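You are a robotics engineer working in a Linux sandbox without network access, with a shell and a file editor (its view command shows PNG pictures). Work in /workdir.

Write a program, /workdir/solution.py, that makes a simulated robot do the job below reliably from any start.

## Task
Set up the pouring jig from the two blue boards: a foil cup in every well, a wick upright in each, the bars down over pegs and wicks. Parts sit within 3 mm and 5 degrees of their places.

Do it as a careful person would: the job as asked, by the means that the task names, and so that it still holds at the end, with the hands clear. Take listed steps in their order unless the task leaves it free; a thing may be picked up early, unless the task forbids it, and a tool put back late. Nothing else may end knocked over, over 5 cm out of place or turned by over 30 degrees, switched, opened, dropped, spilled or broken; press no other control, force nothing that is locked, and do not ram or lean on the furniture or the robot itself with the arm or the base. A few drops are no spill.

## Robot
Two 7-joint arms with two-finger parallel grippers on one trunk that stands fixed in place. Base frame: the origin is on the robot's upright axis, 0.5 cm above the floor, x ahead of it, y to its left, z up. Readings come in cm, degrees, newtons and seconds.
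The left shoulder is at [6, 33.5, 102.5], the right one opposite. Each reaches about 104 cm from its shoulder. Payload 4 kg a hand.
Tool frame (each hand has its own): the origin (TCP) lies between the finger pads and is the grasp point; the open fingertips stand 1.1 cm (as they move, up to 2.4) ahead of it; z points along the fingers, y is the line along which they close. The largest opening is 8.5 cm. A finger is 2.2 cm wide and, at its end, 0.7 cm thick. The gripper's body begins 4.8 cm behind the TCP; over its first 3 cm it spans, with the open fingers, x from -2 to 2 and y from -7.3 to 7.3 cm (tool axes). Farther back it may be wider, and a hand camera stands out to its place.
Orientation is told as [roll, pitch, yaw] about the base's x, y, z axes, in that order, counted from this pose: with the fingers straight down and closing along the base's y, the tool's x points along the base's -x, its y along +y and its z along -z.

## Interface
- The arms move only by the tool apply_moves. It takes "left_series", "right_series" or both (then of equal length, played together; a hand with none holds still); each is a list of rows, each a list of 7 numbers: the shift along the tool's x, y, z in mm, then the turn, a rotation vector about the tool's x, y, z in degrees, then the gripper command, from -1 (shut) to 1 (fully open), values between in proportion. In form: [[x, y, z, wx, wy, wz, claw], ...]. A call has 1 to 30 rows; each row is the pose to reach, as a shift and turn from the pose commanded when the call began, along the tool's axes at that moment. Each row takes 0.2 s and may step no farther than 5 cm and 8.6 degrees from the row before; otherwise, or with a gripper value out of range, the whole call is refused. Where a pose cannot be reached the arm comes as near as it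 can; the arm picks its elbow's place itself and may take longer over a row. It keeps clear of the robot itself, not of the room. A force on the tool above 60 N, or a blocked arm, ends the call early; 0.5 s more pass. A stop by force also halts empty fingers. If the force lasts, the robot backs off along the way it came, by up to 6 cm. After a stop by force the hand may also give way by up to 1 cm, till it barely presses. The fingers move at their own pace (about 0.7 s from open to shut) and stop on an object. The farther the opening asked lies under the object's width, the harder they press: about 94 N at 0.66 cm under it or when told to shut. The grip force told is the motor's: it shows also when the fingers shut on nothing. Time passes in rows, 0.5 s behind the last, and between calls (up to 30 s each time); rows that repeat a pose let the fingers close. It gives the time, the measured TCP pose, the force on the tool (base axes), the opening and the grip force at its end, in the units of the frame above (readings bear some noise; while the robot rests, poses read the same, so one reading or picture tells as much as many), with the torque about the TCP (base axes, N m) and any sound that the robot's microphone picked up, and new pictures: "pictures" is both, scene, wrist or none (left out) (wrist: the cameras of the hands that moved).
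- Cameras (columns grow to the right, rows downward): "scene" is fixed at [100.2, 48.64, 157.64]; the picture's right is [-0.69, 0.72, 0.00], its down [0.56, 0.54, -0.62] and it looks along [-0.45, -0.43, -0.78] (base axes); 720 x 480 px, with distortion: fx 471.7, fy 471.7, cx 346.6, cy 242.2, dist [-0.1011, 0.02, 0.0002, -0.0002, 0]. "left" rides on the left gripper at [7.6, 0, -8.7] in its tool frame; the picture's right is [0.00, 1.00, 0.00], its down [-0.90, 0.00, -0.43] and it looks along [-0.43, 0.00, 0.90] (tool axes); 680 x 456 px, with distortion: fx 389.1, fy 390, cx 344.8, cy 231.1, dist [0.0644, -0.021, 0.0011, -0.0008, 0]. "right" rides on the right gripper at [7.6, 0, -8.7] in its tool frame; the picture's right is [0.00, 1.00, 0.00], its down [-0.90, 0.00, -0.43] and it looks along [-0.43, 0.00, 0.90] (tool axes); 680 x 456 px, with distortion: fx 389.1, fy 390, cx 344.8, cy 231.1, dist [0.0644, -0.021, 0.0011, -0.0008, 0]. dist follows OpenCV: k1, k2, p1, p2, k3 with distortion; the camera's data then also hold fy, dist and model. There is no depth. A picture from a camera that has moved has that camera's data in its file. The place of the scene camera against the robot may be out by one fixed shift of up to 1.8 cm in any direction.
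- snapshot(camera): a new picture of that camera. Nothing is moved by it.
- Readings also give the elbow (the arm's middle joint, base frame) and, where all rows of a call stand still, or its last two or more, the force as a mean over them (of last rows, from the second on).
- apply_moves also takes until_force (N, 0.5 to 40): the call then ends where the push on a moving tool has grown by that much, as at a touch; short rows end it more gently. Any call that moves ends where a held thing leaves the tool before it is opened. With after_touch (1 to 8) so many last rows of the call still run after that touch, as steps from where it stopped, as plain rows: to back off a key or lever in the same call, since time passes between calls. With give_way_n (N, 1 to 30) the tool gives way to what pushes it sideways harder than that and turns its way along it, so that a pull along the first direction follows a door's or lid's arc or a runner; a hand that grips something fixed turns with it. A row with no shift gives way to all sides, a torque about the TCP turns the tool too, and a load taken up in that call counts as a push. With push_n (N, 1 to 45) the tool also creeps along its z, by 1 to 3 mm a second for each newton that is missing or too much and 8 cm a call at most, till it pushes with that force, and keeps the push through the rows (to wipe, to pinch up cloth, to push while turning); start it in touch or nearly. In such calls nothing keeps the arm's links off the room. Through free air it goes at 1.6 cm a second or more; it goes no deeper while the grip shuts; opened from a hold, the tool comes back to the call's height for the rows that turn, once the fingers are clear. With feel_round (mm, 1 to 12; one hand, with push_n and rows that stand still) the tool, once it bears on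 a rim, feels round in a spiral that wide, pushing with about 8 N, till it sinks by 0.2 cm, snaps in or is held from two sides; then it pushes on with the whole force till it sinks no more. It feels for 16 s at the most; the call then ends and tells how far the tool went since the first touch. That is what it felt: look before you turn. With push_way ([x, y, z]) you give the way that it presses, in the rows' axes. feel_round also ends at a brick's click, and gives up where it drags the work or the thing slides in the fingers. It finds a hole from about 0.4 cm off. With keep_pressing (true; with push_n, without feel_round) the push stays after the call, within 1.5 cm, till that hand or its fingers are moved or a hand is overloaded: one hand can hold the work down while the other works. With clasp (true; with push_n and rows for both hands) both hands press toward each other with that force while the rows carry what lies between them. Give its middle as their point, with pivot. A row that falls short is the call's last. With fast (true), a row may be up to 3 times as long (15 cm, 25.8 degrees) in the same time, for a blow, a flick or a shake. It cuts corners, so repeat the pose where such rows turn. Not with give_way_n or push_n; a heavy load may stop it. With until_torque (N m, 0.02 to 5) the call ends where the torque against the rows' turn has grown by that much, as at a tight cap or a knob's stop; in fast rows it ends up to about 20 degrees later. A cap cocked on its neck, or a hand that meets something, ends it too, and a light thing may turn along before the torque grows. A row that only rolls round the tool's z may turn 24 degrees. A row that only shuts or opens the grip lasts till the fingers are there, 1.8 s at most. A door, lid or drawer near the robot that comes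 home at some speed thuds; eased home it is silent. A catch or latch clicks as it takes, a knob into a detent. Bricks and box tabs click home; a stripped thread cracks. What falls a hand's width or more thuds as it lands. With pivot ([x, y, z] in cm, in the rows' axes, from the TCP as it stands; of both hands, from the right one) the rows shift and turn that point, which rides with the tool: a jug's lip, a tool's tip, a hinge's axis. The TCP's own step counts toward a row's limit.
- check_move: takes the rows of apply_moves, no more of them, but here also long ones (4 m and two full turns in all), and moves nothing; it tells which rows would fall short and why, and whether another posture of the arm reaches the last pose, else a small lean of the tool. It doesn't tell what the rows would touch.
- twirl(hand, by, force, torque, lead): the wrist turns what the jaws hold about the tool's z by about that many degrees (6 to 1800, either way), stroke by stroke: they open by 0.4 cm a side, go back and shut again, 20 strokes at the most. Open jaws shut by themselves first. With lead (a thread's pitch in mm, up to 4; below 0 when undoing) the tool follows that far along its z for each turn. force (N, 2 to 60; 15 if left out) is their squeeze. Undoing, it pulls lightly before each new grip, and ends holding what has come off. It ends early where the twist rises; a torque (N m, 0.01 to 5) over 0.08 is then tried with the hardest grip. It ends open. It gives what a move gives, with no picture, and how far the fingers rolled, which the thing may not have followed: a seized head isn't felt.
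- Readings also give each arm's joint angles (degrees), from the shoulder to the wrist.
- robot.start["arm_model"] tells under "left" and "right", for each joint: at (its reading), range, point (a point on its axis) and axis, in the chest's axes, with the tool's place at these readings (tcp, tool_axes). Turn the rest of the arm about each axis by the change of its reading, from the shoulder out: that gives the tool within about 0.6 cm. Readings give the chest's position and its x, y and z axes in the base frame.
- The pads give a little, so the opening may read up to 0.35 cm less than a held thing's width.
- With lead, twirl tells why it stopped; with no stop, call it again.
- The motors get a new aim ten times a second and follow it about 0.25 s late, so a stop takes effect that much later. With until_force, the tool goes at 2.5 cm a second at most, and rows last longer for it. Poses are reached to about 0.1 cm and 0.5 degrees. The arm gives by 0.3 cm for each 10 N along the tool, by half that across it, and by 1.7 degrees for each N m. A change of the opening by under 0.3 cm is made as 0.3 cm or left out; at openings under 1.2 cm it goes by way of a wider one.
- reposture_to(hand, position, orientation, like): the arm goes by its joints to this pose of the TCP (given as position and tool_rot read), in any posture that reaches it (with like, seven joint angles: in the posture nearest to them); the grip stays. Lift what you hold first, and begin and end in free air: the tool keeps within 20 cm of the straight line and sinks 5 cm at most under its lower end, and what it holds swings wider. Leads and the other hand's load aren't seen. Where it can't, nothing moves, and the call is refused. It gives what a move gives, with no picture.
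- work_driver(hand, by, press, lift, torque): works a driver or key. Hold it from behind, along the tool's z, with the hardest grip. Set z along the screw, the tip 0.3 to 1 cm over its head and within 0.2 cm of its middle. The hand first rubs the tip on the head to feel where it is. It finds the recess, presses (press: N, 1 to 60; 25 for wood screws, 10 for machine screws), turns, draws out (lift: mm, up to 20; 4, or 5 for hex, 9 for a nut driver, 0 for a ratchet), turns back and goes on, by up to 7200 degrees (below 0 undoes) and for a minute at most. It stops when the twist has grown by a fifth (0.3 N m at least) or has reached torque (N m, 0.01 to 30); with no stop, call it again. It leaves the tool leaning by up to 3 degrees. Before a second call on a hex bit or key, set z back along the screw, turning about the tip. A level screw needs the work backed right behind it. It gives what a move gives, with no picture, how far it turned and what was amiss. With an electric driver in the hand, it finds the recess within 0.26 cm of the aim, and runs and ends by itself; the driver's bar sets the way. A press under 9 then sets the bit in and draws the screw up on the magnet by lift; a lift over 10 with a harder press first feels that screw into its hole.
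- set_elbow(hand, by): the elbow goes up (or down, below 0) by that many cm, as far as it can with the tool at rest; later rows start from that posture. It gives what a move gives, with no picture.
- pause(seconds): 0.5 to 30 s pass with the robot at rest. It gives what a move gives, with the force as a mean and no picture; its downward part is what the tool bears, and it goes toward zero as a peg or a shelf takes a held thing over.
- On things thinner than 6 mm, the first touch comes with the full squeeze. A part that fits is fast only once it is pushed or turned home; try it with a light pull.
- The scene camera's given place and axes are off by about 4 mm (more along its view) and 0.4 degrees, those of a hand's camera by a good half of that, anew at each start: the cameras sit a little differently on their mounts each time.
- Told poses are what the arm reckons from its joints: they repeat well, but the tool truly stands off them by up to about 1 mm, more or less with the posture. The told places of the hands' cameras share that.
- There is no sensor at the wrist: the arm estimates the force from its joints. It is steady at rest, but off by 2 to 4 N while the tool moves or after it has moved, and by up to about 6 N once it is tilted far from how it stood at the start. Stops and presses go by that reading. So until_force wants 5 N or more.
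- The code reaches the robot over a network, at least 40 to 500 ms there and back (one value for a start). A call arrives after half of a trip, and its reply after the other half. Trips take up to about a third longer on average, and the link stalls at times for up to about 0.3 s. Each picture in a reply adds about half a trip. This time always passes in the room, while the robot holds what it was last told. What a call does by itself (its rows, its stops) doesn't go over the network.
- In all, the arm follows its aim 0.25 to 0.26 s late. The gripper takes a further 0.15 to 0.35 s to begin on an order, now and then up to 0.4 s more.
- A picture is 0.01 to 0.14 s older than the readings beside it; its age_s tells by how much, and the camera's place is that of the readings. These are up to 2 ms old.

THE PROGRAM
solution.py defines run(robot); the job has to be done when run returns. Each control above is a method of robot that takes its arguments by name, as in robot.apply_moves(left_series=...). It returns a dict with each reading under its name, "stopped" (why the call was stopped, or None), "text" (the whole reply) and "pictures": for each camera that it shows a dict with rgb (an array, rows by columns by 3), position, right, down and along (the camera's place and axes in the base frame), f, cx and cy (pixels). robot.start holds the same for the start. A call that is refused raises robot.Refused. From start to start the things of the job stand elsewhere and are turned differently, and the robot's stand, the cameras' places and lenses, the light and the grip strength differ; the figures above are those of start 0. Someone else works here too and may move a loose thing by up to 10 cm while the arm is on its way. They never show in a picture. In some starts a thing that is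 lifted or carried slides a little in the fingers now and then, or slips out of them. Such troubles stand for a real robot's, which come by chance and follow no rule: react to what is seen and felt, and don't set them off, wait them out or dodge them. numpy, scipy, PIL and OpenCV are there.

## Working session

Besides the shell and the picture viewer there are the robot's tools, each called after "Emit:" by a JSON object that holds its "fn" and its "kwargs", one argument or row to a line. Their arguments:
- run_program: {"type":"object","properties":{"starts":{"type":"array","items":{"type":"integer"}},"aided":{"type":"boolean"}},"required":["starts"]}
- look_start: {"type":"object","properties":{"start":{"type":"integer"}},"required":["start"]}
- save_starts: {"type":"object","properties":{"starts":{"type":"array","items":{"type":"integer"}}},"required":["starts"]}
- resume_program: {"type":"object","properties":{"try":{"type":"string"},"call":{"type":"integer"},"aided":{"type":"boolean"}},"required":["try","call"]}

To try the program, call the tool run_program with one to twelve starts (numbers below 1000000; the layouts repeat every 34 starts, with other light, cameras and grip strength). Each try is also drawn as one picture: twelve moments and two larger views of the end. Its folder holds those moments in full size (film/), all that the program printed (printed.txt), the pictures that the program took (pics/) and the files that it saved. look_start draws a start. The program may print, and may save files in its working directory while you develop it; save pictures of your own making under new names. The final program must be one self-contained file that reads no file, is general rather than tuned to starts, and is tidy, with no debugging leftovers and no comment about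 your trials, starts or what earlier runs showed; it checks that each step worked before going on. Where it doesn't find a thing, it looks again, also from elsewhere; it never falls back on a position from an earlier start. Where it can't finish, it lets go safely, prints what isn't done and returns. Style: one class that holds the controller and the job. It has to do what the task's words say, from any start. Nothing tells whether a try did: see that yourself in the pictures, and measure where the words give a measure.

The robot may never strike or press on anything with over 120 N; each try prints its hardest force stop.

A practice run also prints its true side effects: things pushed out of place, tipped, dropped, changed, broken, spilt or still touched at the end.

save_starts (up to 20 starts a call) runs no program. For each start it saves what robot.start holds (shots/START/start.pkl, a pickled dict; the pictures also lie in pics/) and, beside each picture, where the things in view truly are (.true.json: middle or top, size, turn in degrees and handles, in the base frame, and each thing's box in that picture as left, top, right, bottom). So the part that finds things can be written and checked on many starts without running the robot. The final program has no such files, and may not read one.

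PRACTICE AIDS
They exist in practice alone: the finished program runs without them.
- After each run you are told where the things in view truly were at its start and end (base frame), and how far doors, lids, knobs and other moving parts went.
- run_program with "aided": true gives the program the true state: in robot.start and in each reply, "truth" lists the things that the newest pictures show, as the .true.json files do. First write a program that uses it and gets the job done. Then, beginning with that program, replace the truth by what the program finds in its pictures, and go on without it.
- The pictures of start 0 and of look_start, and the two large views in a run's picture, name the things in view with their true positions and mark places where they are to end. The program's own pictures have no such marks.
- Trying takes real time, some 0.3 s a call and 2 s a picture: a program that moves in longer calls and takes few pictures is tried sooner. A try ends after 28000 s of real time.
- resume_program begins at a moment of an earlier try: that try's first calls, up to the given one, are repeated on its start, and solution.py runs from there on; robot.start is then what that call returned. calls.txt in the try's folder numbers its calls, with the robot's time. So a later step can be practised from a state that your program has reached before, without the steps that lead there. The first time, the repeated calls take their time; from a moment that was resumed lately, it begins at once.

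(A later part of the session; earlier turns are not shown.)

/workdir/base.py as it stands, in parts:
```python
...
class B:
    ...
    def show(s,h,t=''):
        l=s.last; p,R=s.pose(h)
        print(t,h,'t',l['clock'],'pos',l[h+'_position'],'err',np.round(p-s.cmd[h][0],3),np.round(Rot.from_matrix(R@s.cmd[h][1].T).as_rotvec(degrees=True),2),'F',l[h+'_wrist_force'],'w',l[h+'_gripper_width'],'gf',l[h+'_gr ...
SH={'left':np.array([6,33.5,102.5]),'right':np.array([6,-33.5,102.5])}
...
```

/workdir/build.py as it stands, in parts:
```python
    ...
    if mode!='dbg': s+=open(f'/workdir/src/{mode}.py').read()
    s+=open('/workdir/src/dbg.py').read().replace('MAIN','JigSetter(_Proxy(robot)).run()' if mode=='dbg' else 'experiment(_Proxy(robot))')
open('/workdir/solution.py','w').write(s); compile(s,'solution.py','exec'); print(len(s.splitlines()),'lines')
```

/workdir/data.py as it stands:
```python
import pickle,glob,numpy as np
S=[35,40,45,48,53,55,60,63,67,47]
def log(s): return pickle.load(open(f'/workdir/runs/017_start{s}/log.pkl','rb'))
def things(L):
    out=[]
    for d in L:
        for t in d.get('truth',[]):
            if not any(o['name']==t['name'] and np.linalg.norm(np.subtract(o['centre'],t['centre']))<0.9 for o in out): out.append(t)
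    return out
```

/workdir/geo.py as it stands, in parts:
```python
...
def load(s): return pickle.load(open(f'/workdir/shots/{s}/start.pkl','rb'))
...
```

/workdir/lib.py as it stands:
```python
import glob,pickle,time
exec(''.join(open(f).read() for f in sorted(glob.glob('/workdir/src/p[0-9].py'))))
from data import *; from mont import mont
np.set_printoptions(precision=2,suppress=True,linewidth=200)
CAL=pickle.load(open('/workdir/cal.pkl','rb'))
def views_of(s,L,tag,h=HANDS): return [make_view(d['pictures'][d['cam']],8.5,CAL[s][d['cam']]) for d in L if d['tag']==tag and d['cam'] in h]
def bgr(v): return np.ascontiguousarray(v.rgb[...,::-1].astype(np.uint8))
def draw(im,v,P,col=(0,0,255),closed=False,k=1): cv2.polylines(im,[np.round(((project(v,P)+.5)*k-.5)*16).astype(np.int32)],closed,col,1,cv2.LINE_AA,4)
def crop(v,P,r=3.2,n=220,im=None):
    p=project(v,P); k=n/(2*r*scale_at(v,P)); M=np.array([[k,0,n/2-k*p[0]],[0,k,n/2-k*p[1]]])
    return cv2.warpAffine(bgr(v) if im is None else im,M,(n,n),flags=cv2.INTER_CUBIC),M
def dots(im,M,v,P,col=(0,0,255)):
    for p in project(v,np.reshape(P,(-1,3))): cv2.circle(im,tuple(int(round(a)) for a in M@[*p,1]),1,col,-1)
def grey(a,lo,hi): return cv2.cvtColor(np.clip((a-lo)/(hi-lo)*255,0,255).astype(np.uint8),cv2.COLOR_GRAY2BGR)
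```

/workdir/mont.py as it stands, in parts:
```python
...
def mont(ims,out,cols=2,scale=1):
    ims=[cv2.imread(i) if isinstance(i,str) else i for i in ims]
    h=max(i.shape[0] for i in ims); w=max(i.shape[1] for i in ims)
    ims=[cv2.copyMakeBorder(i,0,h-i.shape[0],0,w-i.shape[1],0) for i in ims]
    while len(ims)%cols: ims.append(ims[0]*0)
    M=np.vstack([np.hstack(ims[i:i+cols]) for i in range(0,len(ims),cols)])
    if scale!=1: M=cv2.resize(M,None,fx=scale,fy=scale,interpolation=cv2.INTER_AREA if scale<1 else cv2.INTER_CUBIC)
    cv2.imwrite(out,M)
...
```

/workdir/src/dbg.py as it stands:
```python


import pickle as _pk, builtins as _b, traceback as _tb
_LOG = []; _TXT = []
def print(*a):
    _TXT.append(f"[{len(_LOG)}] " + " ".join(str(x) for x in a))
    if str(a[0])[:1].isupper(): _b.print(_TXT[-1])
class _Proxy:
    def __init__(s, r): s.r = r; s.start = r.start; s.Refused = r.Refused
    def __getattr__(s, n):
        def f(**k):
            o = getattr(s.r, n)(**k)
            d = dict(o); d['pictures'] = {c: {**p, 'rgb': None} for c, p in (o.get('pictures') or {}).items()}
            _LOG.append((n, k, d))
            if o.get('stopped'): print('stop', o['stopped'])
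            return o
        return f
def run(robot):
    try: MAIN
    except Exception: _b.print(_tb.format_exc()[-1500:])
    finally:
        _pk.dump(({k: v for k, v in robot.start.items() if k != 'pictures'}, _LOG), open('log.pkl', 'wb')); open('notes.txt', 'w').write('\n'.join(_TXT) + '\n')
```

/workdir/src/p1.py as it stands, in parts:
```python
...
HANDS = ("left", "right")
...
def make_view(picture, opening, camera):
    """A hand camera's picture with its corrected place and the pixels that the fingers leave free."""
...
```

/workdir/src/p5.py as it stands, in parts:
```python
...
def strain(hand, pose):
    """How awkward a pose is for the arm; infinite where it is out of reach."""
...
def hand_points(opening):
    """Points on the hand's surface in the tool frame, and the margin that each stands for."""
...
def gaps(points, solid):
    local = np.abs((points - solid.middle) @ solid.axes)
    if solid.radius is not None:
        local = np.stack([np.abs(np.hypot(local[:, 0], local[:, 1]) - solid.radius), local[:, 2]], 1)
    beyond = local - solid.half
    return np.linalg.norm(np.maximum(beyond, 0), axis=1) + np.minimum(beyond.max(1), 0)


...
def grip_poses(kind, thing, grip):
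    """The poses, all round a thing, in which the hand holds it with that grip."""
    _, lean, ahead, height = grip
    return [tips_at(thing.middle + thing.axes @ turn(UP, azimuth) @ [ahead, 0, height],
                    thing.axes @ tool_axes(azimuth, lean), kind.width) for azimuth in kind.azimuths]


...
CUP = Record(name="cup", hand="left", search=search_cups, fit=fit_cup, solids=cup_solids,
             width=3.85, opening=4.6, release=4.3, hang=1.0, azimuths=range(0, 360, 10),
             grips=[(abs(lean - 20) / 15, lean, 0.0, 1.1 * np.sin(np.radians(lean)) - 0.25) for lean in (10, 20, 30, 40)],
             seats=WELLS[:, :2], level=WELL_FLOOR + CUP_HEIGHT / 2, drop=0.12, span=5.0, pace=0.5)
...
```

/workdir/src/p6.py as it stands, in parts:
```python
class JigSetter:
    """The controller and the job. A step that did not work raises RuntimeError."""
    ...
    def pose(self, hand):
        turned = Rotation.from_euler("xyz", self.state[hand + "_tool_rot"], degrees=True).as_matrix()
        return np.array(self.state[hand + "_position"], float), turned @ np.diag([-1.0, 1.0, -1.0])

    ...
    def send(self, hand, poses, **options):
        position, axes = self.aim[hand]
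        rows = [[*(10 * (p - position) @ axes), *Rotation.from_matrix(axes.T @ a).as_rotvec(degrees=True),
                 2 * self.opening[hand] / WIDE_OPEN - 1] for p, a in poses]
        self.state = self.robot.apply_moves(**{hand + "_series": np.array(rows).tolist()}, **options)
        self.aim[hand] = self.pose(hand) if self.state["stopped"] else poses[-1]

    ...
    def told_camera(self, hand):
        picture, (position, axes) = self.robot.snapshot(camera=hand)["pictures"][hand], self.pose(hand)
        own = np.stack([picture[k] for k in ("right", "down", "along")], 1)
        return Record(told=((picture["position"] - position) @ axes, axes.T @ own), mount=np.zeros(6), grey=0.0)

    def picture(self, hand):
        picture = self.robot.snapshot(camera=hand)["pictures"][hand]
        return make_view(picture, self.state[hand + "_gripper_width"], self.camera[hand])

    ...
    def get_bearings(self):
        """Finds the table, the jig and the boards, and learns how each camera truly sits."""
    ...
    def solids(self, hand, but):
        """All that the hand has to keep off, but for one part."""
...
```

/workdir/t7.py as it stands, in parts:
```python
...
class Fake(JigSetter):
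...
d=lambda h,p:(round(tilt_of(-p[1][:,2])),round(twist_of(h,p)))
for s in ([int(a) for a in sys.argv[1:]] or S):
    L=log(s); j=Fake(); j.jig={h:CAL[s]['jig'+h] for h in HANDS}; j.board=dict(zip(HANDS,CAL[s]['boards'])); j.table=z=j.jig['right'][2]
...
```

Emit:
{"fn": "run_program", "kwargs": {
  "starts": [45,40],
  "aided": true
}}

```text
start 45: the program ran to its end; ended at 824 s after 504 calls; force stops 0; side effects: none; picture: runs/018_start45/film.png
truly, at the start (base frame, cm): pouring jig middle [55.8, 7.0, 79.2], turned 59.0 degrees; pleated foil cup middle [50.1, 42.9, 78.0], turned 56.0 degrees; pleated foil cup middle [58.7, 43.8, 78.0], turned -122.0 degrees; pleated foil cup middle [51.6, 27.7, 78.0], turned -48.0 degrees; pleated foil cup middle [66.7, 45.1, 77.7], turned -12.0 degrees; pleated foil cup middle [58.6, 34.1, 78.0], turned -2.0 degrees; pleated foil cup middle [58.1, 27.3, 78.0], turned 21.0 degrees; pleated foil cup middle [65.4, 37.1, 78.0], turned 44.0 degrees; pleated foil cup middle [69.4, 27.1, 77.6], turned 54.0 degrees; long straight wick middle [48.1, -13.0, 79.0], turned -40.0 degrees; long straight wick middle [58.9, -13.6, 79.0], turned -97.0 degrees; long straight wick middle [56.6, -18.4, 79.0], turned -152.0 degrees; long straight wick middle [56.0, -10.0, 79.0], turned 98.0 degrees; long straight wick middle [63.0, -10.0, 79.0], turned -130.0 degrees; long straight wick middle [46.8, -35.4, 78.2], turned 24.0 degrees; long straight wick middle [65.9, -11.0, 78.2], turned 154.0 degrees
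truly, at the end (base frame, cm): pouring jig middle [55.8, 7.0, 79.2], turned 59.0 degrees; pleated foil cup middle [52.0, 5.9, 78.6], turned 54.0 degrees; pleated foil cup middle [49.0, 1.0, 78.6], turned 166.0 degrees; pleated foil cup middle [56.4, 3.3, 78.6], turned -40.0 degrees; pleated foil cup middle [62.4, 13.1, 78.6], turned -84.0 degrees; pleated foil cup middle [59.5, 8.1, 78.6], turned -103.0 degrees; pleated foil cup middle [55.0, 10.8, 78.6], turned -69.0 degrees; pleated foil cup middle [53.4, -1.7, 78.6], turned 3.0 degrees; pleated foil cup middle [58.1, 15.8, 78.6], turned 12.0 degrees; long straight wick middle [52.1, 5.9, 79.8], turned -27.0 degrees; long straight wick middle [55.1, 10.9, 79.8], turned 112.0 degrees; wooden wick bar middle [54.2, 4.5, 79.9], turned -31.0 degrees; wooden wick bar middle [57.4, 9.5, 79.9], turned -31.0 degrees; wooden wick bar middle [51.2, -0.3, 79.9], turned -31.0 degrees; wooden wick bar middle [60.3, 14.4, 79.9], turned -31.0 degrees; charger cable middle [75.7, 61.6, 76.7]

start 40: the program ran to its end; ended at 782 s after 524 calls; force stops 0; side effects: none; picture: runs/018_start40/film.png
truly, at the start (base frame, cm): pouring jig middle [65.1, -1.4, 78.3], turned -96.0 degrees; pleated foil cup middle [57.6, 37.8, 76.7], turned -92.0 degrees; pleated foil cup middle [59.1, 25.9, 77.1], turned -73.0 degrees; pleated foil cup middle [58.5, 17.1, 77.1], turned 107.0 degrees; pleated foil cup middle [65.5, 35.7, 77.0], turned -133.0 degrees; pleated foil cup middle [65.7, 25.2, 77.1], turned -4.0 degrees; pleated foil cup middle [66.4, 17.6, 77.1], turned 94.0 degrees; pleated foil cup middle [75.2, 35.7, 76.8], turned 104.0 degrees; pleated foil cup middle [73.9, 18.4, 77.1], turned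 39.0 degrees; long straight wick middle [66.8, -24.6, 78.1], turned 29.0 degrees; long straight wick middle [53.4, -19.5, 78.1], turned 98.0 degrees; long straight wick middle [71.7, -19.7, 77.3], turned 163.0 degrees; long straight wick middle [51.1, -29.6, 77.3], turned -147.0 degrees; long straight wick middle [70.6, -27.4, 77.3], turned 131.0 degrees; long straight wick middle [71.8, -32.3, 75.9], turned -95.0 degrees; long straight wick middle [64.4, -27.5, 78.1], turned -158.0 degrees
truly, at the end (base frame, cm): pouring jig middle [65.2, -1.4, 78.3], turned -96.0 degrees; pleated foil cup middle [68.6, 7.1, 77.7], turned -161.0 degrees; pleated foil cup middle [66.9, -10.3, 77.7], turned -148.0 degrees; pleated foil cup middle [61.8, -9.7, 77.7], turned 60.0 degrees; pleated foil cup middle [63.5, 7.6, 77.7], turned 171.0 degrees; pleated foil cup middle [62.3, -4.0, 77.7], turned -49.0 degrees; pleated foil cup middle [68.1, 1.3, 77.7], turned 58.0 degrees; pleated foil cup middle [62.8, 1.8, 77.7], turned 49.0 degrees; pleated foil cup middle [67.5, -4.5, 77.7], turned 13.0 degrees; long straight wick middle [68.7, 7.1, 78.9], turned 121.0 degrees; long straight wick middle [62.9, 1.8, 78.9], turned -5.0 degrees; wooden wick bar middle [64.3, -10.0, 79.0], turned -6.0 degrees; wooden wick bar middle [64.9, -4.2, 79.0], turned -6.0 degrees; wooden wick bar middle [65.5, 1.5, 79.0], turned -5.0 degrees; wooden wick bar middle [66.0, 7.3, 79.0], turned -6.0 degrees
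truly, parts that move: hot plate knob turns from 0 (shut) to 240 (open) degrees: 0 at the start, 0 to 0 on the way, 0 at the end
```

View /workdir/runs/018_start40/film.png

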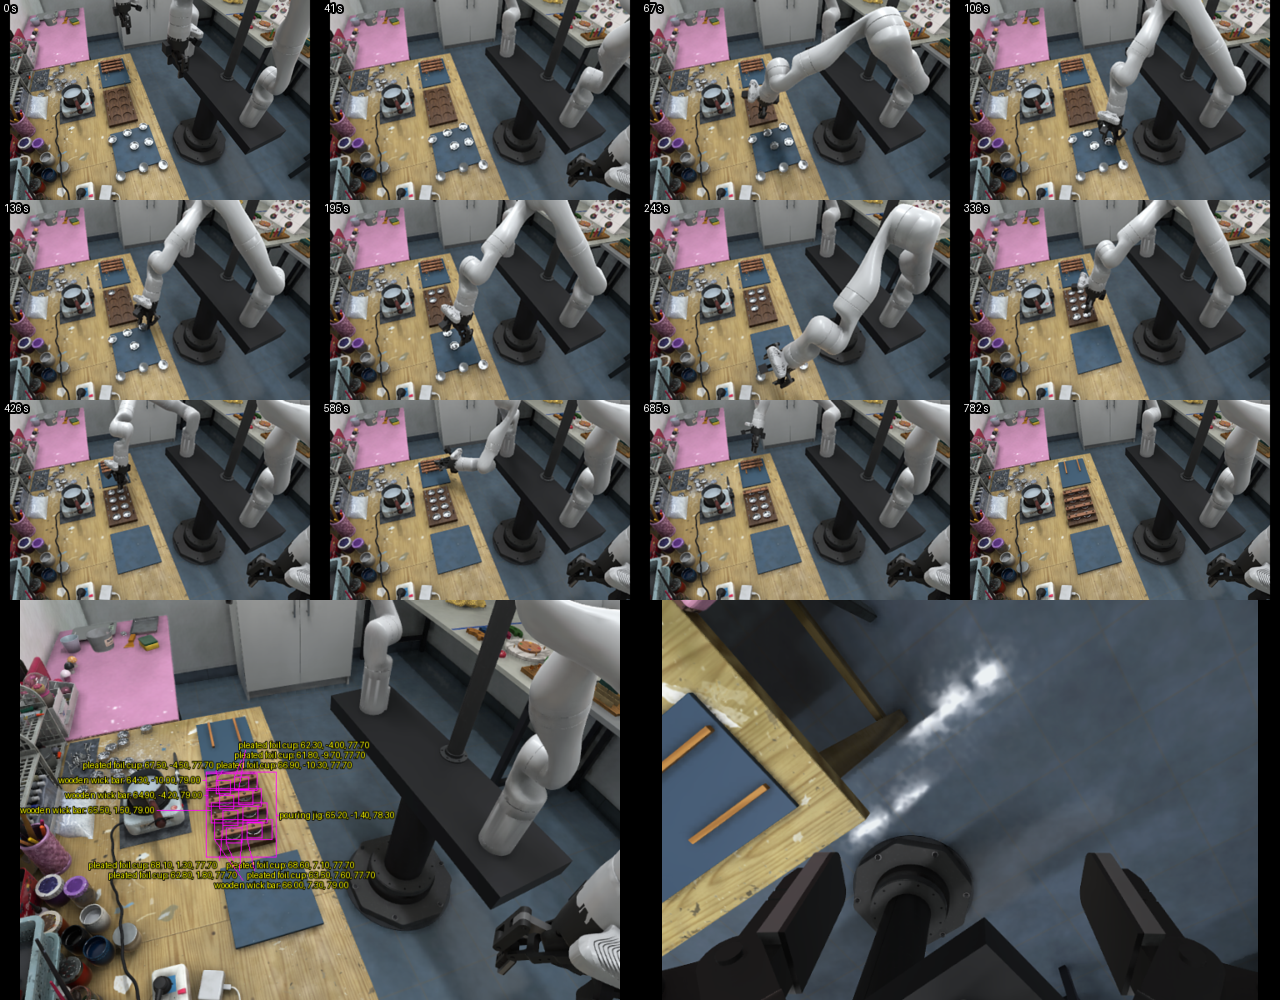

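```bash
cd /workdir; cat runs/018_start4*/printed.txt; cut -c1-330 runs/018_start40/notes.txt | grep -v "^\[4[0-9]\]"
```

```text
[52] sits cup 0 5 [ 0.04 -0.01 -1.42] 2.7 0.98
[52] sits cup 1 5 [ 0.16  0.07 -1.01] 10.1 0.55
[52] sits cup 2 5 [ 0.02 -0.01 -1.44] 1.7 0.9
[52] sits cup 3 5 [-0.01 -0.01 -1.43] 1.4 0.91
[52] sits cup 4 5 [ 0.02  0.03 -1.42] 3.4 0.9
[52] sits cup 5 5 [-0.02  0.02 -1.38] 3.0 0.9
[52] sits cup 6 5 [ 0.01  0.05 -1.39] 4.4 0.87
[52] sits cup 7 5 [ 0.23 -0.16 -0.65] 23.7 0.38
[64] survey cup [([59.1, 25.9, 77.1], 1, 1.0), ([58.4, 17.1, 77.1], 1, 1.0), ([75.1, 35.7, 76.8], 16, 1.0), ([73.8, 18.4, 77.1], 1, 1.0), ([57.5, 37.8, 76.7], 14, 0.99), ([65.6, 25.2, 77.1], 1, 0.99), ([66.4, 17.6, 77.1], 1, 0.98), ([65.4, 35.7, 77.0], 26, 0.92)]
[70] approach cup [59.06 25.88 77.11] 0.98 [ 0.03 -0.05  0.04] 0.78 20
[81] sits cup 7 1 [-0.02 -0.03  0.  ] 2.3 0.77
[87] approach cup [58.42 17.11 77.12] 0.98 [ 0.03 -0.03  0.01] 0.78 20
[104] sits cup 6 1 [0.05 0.06 0.08] 0.8 0.68
[110] approach cup [73.82 18.4  77.11] 0.99 [0.04 0.05 0.07] 0.78 20
[127] sits cup 5 1 [-0.01 -0.02 -0.03] 2.9 0.8
[133] approach cup [65.64 25.22 77.07] 1.0 [-0.06  0.   -0.01] 0.75 20
[144] sits cup 4 1 [0.05 0.01 0.02] 0.6 0.77
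[150] approach cup [66.4  17.65 77.12] 0.99 [ 0.   -0.03 -0.02] 0.77 20
[161] sits cup 3 1 [-0.01  0.03  0.01] 0.9 0.8
[167] approach cup [75.12 35.72 76.76] 1.0 [ 0.03 -0.    0.04] 0.8 20
[184] sits cup 2 1 [-0.02  0.1   0.1 ] 0.6 0.77
[190] approach cup [57.53 37.84 76.74] 1.0 [ 0.03 -0.06  0.04] 0.8 20
[201] sits cup 1 1 [-0.05  0.07  0.06] 1.1 0.75
[207] approach cup [65.44 35.76 77.04] 0.99 [ 0.03 -0.04  0.01] 0.8 20
[222] sits cup 0 1 [ 0.07 -0.02  0.05] 1.4 0.75
[232] sits cup 0 5 [ 0.05  0.01 -0.03] 0.7 1.0
[232] sits cup 1 5 [ 0.03  0.08 -0.  ] 0.2 1.0
[232] sits cup 2 5 [-0.03  0.1  -0.  ] 0.6 0.97
[232] sits cup 3 5 [0.09 0.02 0.  ] 0.2 1.0
[232] sits cup 4 5 [ 0.05  0.01 -0.  ] 0.7 1.0
[232] sits cup 5 5 [0.1 0.  0. ] 0.4 1.0
[232] sits cup 6 5 [0.05 0.07 0.  ] 0.4 1.0
[232] sits cup 7 5 [-0.11  0.02  0.01] 0.3 1.0
[243] sits wick 0 5 [0.07 0.13 0.  ] 0.0 0.16
[243] sits wick 1 5 [0.09 0.13 0.  ] 0.0 0.26
[243] sits wick 2 5 [0.25 0.14 0.  ] 0.0 0.19
[243] sits wick 3 5 [-0.14  0.11  0.  ] 0.0 0.17
[243] sits wick 4 5 [0.09 0.05 0.  ] 0.0 0.22
[243] sits wick 5 5 [-0.05  0.1   0.  ] 0.0 0.18
[243] sits wick 6 5 [ 0.03 -0.03  0.  ] 0.0 0.23
[243] sits wick 7 5 [0.12 0.06 0.  ] 0.0 0.23
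[255] survey wick [([64.4, -27.5, 78.1], 0, 0.92), ([66.9, -24.6, 78.1], 0, 0.91), ([51.2, -29.6, 77.3], 0, 0.9), ([70.7, -27.4, 77.3], 0, 0.88), ([71.7, -19.7, 77.3], 0, 0.87), ([57.5, -16.0, 77.3], 0, 0.83), ([71.8, -32.3, 76.0], 97, 0.81), ([53.4, -19.5, 78.1], 0, 0.79)]
[261] approach wick [ 64.34 -27.49  78.11] 0.94 [-0.01  0.03  0.  ] 0.72 10
[272] sits wick 7 1 [ 0.02 -0.09  0.  ] 0.0 0.5
[278] approach wick [ 66.86 -24.63  78.11] 0.94 [-0.03 -0.    0.  ] 0.92 10
[289] sits wick 6 1 [-0.08 -0.05  0.  ] 0.0 0.47
[295] approach wick [ 51.17 -29.6   77.31] 0.96 [-0.01 -0.    0.  ] 0.92 10
[306] sits wick 5 1 [-0.1  -0.01  0.  ] 0.0 0.58
[312] approach wick [ 70.62 -27.39  77.31] 0.92 [0.02 0.   0.  ] 0.81 10
[323] sits wick 4 1 [-0.12  0.01  0.  ] 0.0 0.44
[329] approach wick [ 71.66 -19.68  77.31] 0.94 [-0.05 -0.04  0.  ] 0.83 10
[340] sits wick 3 1 [-0.02  0.03  0.  ] 0.0 0.53
[346] approach wick [ 57.45 -16.05  77.31] 0.9 [ 0.03 -0.03  0.  ] 0.78 10
[357] sits wick 2 1 [0.03 0.01 0.  ] 0.0 0.33
[363] approach wick [ 53.4  -19.49  78.11] 0.94 [0.04 0.01 0.  ] 0.61 10
[374] sits wick 1 1 [-0.03 -0.07  0.  ] 0.0 0.69
[378] righting 6.4 [(2, -6), (75, -62)]
[380] approach wick [ 71.78 -32.31  75.97] 0.87 [ 0.07 -0.01 -0.01] 0.86 75
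[383] stop stopped in row 8 (right hand): the force on the tool changed by as much as was asked; the commanded pose now lies on the row's line, as far along as the tool got
[397] approach wick [ 58.96 -24.3   78.11] 0.97 [-0.04  0.    0.  ] 0.86 10
[408] sits wick 0 1 [ 0.01 -0.04  0.  ] 0.0 0.61
[419] sits wick 0 5 [0.11 0.02 0.  ] 0.0 0.67
[419] sits wick 1 5 [0.13 0.07 0.  ] 0.0 0.66
[419] sits wick 2 5 [0.05 0.06 0.  ] 0.0 0.63
[419] sits wick 3 5 [0.04 0.06 0.  ] 0.0 0.69
[419] sits wick 4 5 [-0.05  0.01  0.  ] 0.0 0.57
[419] sits wick 5 5 [-0.01  0.01  0.  ] 0.0 0.59
[419] sits wick 6 5 [-0.01 -0.03  0.  ] 0.0 0.74
[419] sits wick 7 5 [ 0.07 -0.02  0.  ] 0.0 0.66
[429] sits bar 0 5 [ 0.06 -0.17  0.13] 0.3 0.29
[429] sits bar 1 5 [ 0.04 -0.02  0.13] 0.8 0.25
[429] sits bar 2 5 [ 0.04 -0.03  0.13] 0.9 0.23
[429] sits bar 3 5 [-0.03  0.05  0.22] 3.7 0.21
[441] survey bar [([60.7, -30.9, 77.5], 0, 0.94), ([60.4, -34.3, 77.5], 0, 0.94), ([60.1, -37.7, 77.5], 0, 0.93), ([59.8, -41.1, 77.5], 0, 0.86)]
[447] approach bar [ 60.71 -30.95  77.57] 0.92 [-0.01 -0.01 -0.09] 0.9 20
[459] sits bar 3 1 [ 0.    0.01 -0.18] 1.9 0.88
[465] approach bar [ 60.4  -34.33  77.54] 0.88 [-0.07 -0.01 -0.04] 0.91 10
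[477] sits bar 2 1 [-0.04 -0.   -0.2 ] 1.0 0.84
[483] approach bar [ 60.05 -37.7   77.51] 0.89 [-0.01 -0.02 -0.03] 0.9 10
[495] sits bar 1 1 [-0.02  0.02 -0.2 ] 0.9 0.83
[501] approach bar [ 59.73 -41.1   77.56] 0.89 [-0.03 -0.   -0.01] 0.94 20
[513] sits bar 0 1 [ 0.03 -0.01 -0.15] 1.6 0.84
[523] sits bar 0 5 [ 0.06  0.   -0.07] 0.2 0.88
[523] sits bar 1 5 [ 0.07 -0.01 -0.05] 0.1 0.89
[523] sits bar 2 5 [ 0.05  0.01 -0.07] 0.1 0.87
[523] sits bar 3 5 [ 0.01 -0.01 -0.07] 0.1 0.83
```

```bash
cd /workdir && cat >> lib.py <<'E'
import builtins,os
class Log:
    def __init__(s,d):
        s.d=sorted(glob.glob(f'/workdir/runs/*{d}'))[-1]; s.start,s.calls=pickle.load(open(s.d+'/log.pkl','rb'))
    def reply(s,n):
        d=dict(s.calls[n-1][2]); d['pictures']={c:{**p,'rgb':cv2.imread(f'{s.d}/pics/{n:03d}_{c}.png')[...,::-1].copy()} for c,p in d['pictures'].items()}; return d
    def shots(s,a=0,b=9999): return [i+1 for i,c in enumerate(s.calls) if c[0]=='snapshot' and a<=i+1<=b]
    def state(s,n):
        while n>0 and s.calls[n-1][0]=='snapshot': n-=1
        return s.calls[n-1][2] if n else s.start
    def truth(s,n,name=''): return [t for t in s.calls[n-1][2].get('truth',[]) if name in t['name']]
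    def setup(s):
        f=s.d+'/setup.pkl'
        if not os.path.exists(f):
            j=JigSetter(Replay(s,True)); j.get_bearings(); pickle.dump((j.camera,j.jig,j.board),open(f,'wb'))
        s.camera,s.jig,s.board=pickle.load(open(f,'rb')); return s
    def view(s,n):
        (h,p),=s.reply(n)['pictures'].items(); return make_view(p,s.state(n)[h+'_gripper_width'],s.camera[h])
    def views(s,a,b): return [s.view(n) for n in s.shots(a,b)]
    def seat(s,kind,i): return JigSetter.seat(s,kind,i)
class Replay:
    class Refused(Exception): pass
    def __init__(s,L,loose=False): s.L=L; s.start=L.start; s.n=0
    def __getattr__(s,name):
        def f(**k):
            s.n+=1; assert s.L.calls[s.n-1][0]==name,(s.n,name); return s.L.reply(s.n)
        return f
E
python3 - <<'E'
s=open('/workdir/src/dbg.py').read()
s=s.replace("def run(robot):\n","_JOB = []\n_init = JigSetter.__init__\ndef _keep(s, r): _JOB.append(s); _init(s, r)\nJigSetter.__init__ = _keep\ndef run(robot):\n")
s+="        _pk.dump((_JOB[0].camera, _JOB[0].jig, _JOB[0].board), open('setup.pkl', 'wb'))\n"
open('/workdir/src/dbg.py','w').write(s)
E
cat > t4.py <<'E'
from lib import *
L=Log('018_start40').setup()
print([(n,L.state(n)['left_gripper_width'],L.state(n)['right_gripper_width']) for n in L.shots(70,82)+L.shots(260,273)+L.shots(378,392)+L.shots(446,460)])
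mont([bgr(L.view(n)) for n in (76,267,272,419,453,523)],'v/r3.png',2)
E
python3 t4.py
```

```text
[ WARN:0@0.298] global loadsave.cpp:275 findDecoder imread_('/workdir/runs/018_start40/pics/005_left.png'): can't open/read file: check file path/integrity
Traceback (most recent call last):
  File "/workdir/t4.py", line 2, in <module>
    L=Log('018_start40').setup()
  File "/workdir/lib.py", line 29, in setup
    j=JigSetter(Replay(s,True)); j.get_bearings(); pickle.dump((j.camera,j.jig,j.board),open(f,'wb'))
                                 ~~~~~~~~~~~~~~^^
  File "<string>", line 941, in get_bearings
  File "<string>", line 922, in look
  File "<string>", line 909, in picture
  File "/workdir/lib.py", line 40, in f
    s.n+=1; assert s.L.calls[s.n-1][0]==name,(s.n,name); return s.L.reply(s.n)
                                                                ~~~~~~~~~^^^^^
  File "/workdir/lib.py", line 20, in reply
    d=dict(s.calls[n-1][2]); d['pictures']={c:{**p,'rgb':cv2.imread(f'{s.d}/pics/{n:03d}_{c}.png')[...,::-1].copy()} for c,p in d['pictures'].items()}; return d
                                                         ~~~~~~~~~~~~~~~~~~~~~~~~~~~~~~~~~~~~~~~~~^^^^^^^^^^
TypeError: 'NoneType' object is not subscriptable
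```

View /workdir/v/r3.png

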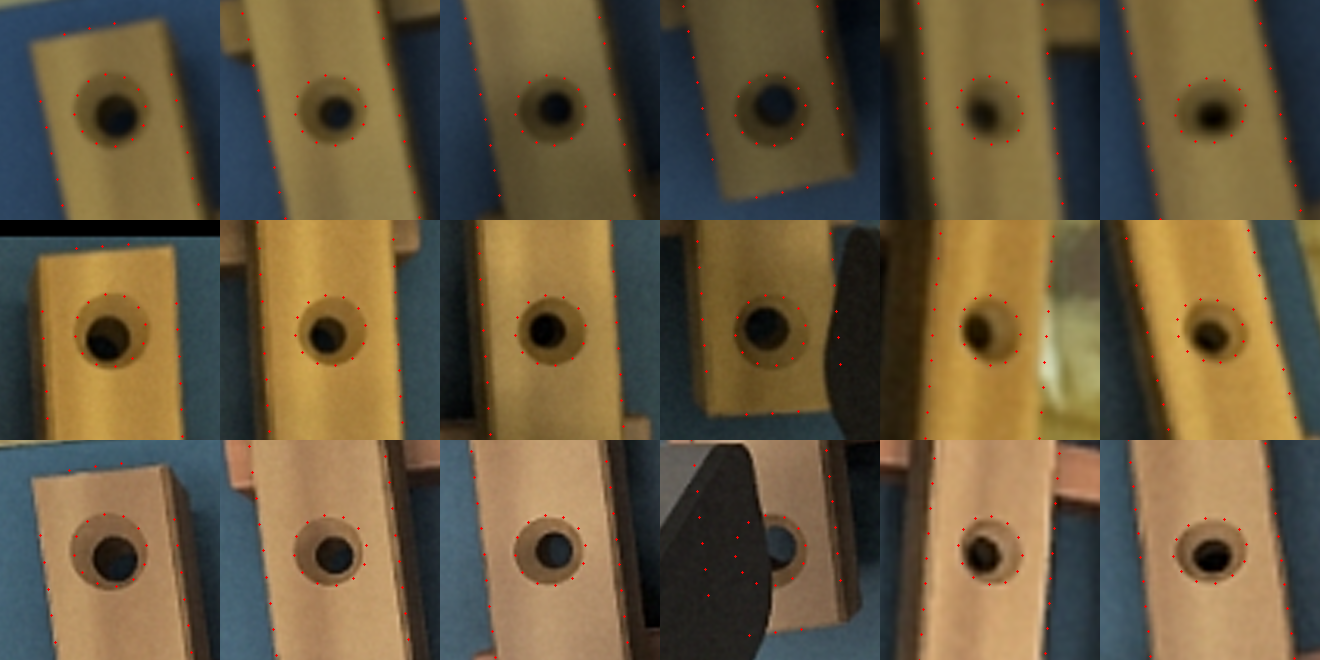

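```bash
cd /workdir && ls runs/018_start40/pics | grep png | tr '\n' ' ' | cut -c1-700; ls runs/018_start40/pics | grep -c png; du -sh runs/018_start40
```

```text
000_left.png 000_right.png 000_scene.png 001_left.png 002_right.png 006_left.png 010_right.png 014_right.png 016_right.png 018_right.png 021_right.png 023_right.png 026_right.png 028_right.png 030_right.png 035_left.png 037_left.png 039_left.png 042_left.png 044_left.png 047_left.png 049_left.png 051_left.png 054_left.png 056_left.png 058_left.png 060_left.png 063_left.png 065_left.png 068_left.png 070_left.png 072_left.png 074_left.png 077_left.png 080_left.png 082_left.png 085_left.png 092_left.png 098_left.png 101_left.png 103_left.png 105_left.png 120_left.png 126_left.png 128_left.png 130_left.png 132_left.png 146_left.png 152_left.png 154_left.png 156_left.png 159_left.png 166_left.png
174
76M	runs/018_start40
```

```bash
cd /workdir && python3 - <<'E'
s=open('lib.py').read()
s=s.replace("s.start,s.calls=pickle.load(open(s.d+'/log.pkl','rb'))","s.start,s.calls=pickle.load(open(s.d+'/log.pkl','rb')); F=sorted(glob.glob(s.d+'/pics/*.png'),key=lambda f:int(os.path.basename(f).split('_')[0])); s.files=dict(zip(s.shots()[::-1],F[::-1]))")
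s=s.replace("cv2.imread(f'{s.d}/pics/{n:03d}_{c}.png')","cv2.imread(s.files[n])")
open('lib.py','w').write(s)
E
python3 t4.py
```

```text
[(70, 8.52, 8.52), (76, 3.83, 8.52), (81, 8.48, 8.52), (261, 8.52, 8.52), (267, 8.52, 0.2), (272, 8.52, 8.52), (378, 8.52, 8.52), (380, 8.52, 8.52), (447, 8.52, 8.48), (453, 8.52, 1.79), (459, 8.52, 8.52)]
```

View /workdir/v/r3.png

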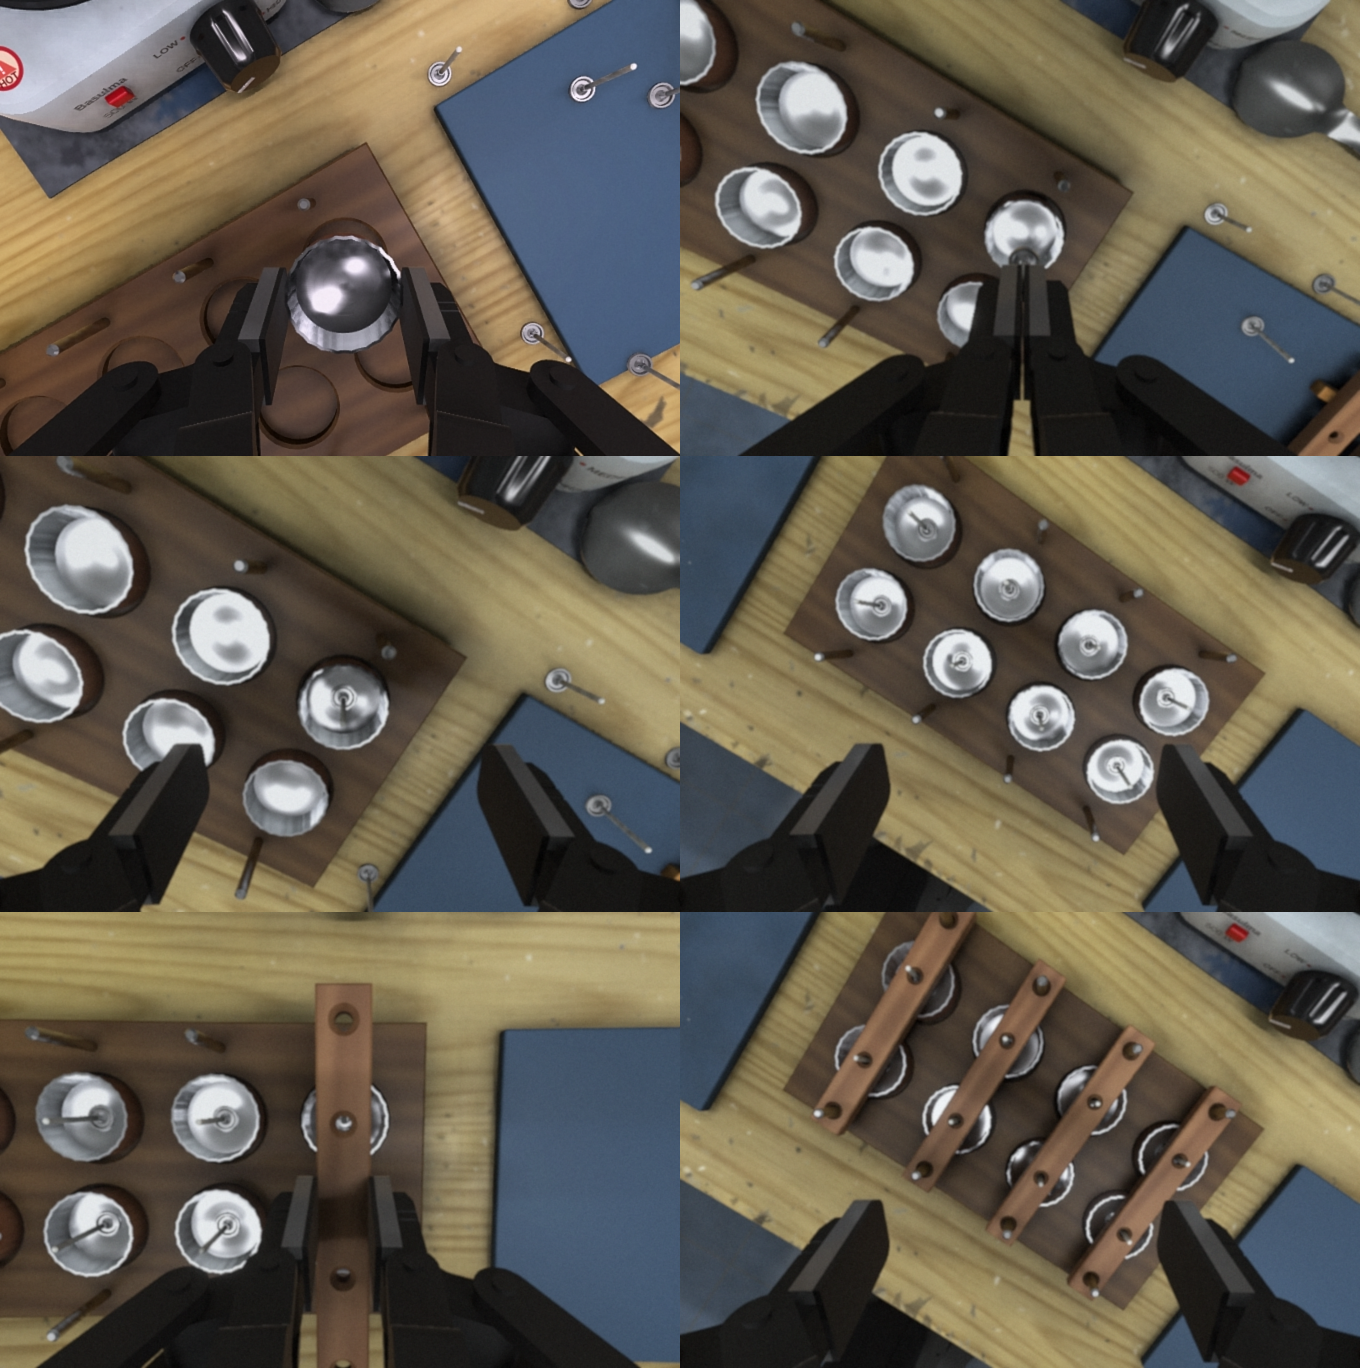

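```bash
cd /workdir && cat > t4.py <<'E'
from lib import *
exec(open('t7.py').read().split('for s in')[0])
s=53; L=log(s); j=Fake(); j.jig={h:CAL[s]['jig'+h] for h in HANDS}; j.board=dict(zip(HANDS,CAL[s]['boards'])); j.table=z=j.jig['right'][2]
for i,seated in ((6,[]),(7,[6]),(5,[6,7,4]),(5,[0,1,2,3,4,6,7])):
  j.seated['cup']=set(seated); so=j.solids('left',None)
  for g in CUP.grips[1:]:
    o=[]
    for a,p in zip(CUP.azimuths,grip_poses(CUP,j.seat(CUP,i),g)):
        if np.isfinite(strain('left',p)):
            P,m=hand_points(4.3); G=np.array([gaps(p[0]+P@p[1].T,x)-m for x in so]); k,q=np.unravel_index(G.argmin(),G.shape); o.append(f'{a}:{G.min():.2f}/{k}/{P[q][2]:.0f}')
    print(i,g[1],*o)
for d in ('018_start40','018_start45'):
    L=Log(d); E=[];
    for n,(name,k,r) in enumerate(L.calls):
        if name=='apply_moves':
            h='left' if 'left_series' in k else 'right'; rows=np.array(k[h+'_series']); t=[l for l in r['text'].split('\n') if not l.startswith(('left_','right_','ch','clock'))]
            if len(rows)==2 and not rows[:,:6].any(): E.append(np.linalg.norm(np.subtract(r[h+'_position'],L.state(n)[h+'_position'])))
            if any('short' in l or 'sound' in l for l in t): print(n+1,r[h+'_joint angles'],str(t)[:200])
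    print(np.array(E)); 
    for h in HANDS: J=np.array([c[2][h+'_joint angles'] for c in L.calls if c[0]=='apply_moves']); print(J.min(0),J.max(0))
E
python3 t4.py
```

```text
6 20
6 30 240:-0.19/7/-2 250:-0.09/7/-3 260:-0.08/9/1
6 40 220:0.09/1/2 230:-0.14/10/-3 240:-0.38/10/-3 250:-0.30/7/-3 260:-0.47/7/-3 270:-0.16/9/1 280:-0.16/9/1
7 20
7 30 230:-0.27/10/0 240:-0.18/10/1 250:-0.26/10/1 260:-0.12/10/1 270:-0.17/10/1 280:-0.08/10/1
7 40 210:-0.17/10/-2 220:-0.39/10/-2 230:-0.24/10/0 240:-0.24/10/1 250:-0.21/10/1 260:-0.16/10/1 270:-0.16/10/1 280:-0.47/8/-3 290:-0.30/8/-3
5 20 220:-0.50/8/-2 230:-0.29/8/-1 240:-0.18/8/-2 250:-0.30/8/1 260:-0.16/8/1 270:-0.16/8/0 280:-0.16/8/1
5 30 200:0.10/1/2 210:-0.11/8/-2 220:-0.36/8/-2 230:-0.27/8/0 240:-0.18/8/1 250:-0.26/8/1 260:-0.12/8/1 270:-0.17/8/1 280:-0.08/8/1 290:-0.11/11/1 300:-0.19/6/-2
5 40 200:-0.56/6/-3 210:-0.17/8/-2 220:-0.39/8/-2 230:-0.24/8/0 240:-0.24/8/1 250:-0.21/8/1 260:-0.16/8/1 270:-0.16/8/1 280:-0.47/6/-3 290:-0.30/6/-3 300:-0.38/7/-3
5 20 220:-0.50/8/-2 230:-0.29/8/-1 240:-0.18/8/-2 250:-0.30/8/1 260:-0.16/8/1 270:-0.16/8/0 280:-0.16/8/1
5 30 200:-0.08/14/1 210:-0.11/8/-2 220:-0.36/8/-2 230:-0.27/8/0 240:-0.18/8/1 250:-0.26/8/1 260:-0.12/8/1 270:-0.17/8/1 280:-0.08/8/1 290:-0.11/15/1 300:-0.19/6/-2
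5 40 200:-0.56/6/-3 210:-0.17/8/-2 220:-0.39/8/-2 230:-0.24/8/0 240:-0.24/8/1 250:-0.21/8/1 260:-0.16/8/1 270:-0.16/8/1 280:-0.47/6/-3 290:-0.30/6/-3 300:-0.38/7/-3
[0.04]
[-28.3  12.3 -57.8  50.4 -57.9  14.2 -83.1] [ 76.1  73.6  63.6 117.2  28.7  87.7  71.5]
[ -69.4   15.8  -81.4   33.8    8.4   22.4 -164.3] [ 53.9  78.7  12.  127.8  78.5  89.7 138.5]
[]
[-67.8   8.8 -69.4  65.2 -45.6   3.7 -96.8] [ 74.8  69.7  52.  126.9  43.6  82.4  63.6]
[ -76.7   13.4  -80.7   31.4   -1.5   14.4 -105.9] [ 74.9  75.   22.6 134.7  78.2  83.9 138.6]
```

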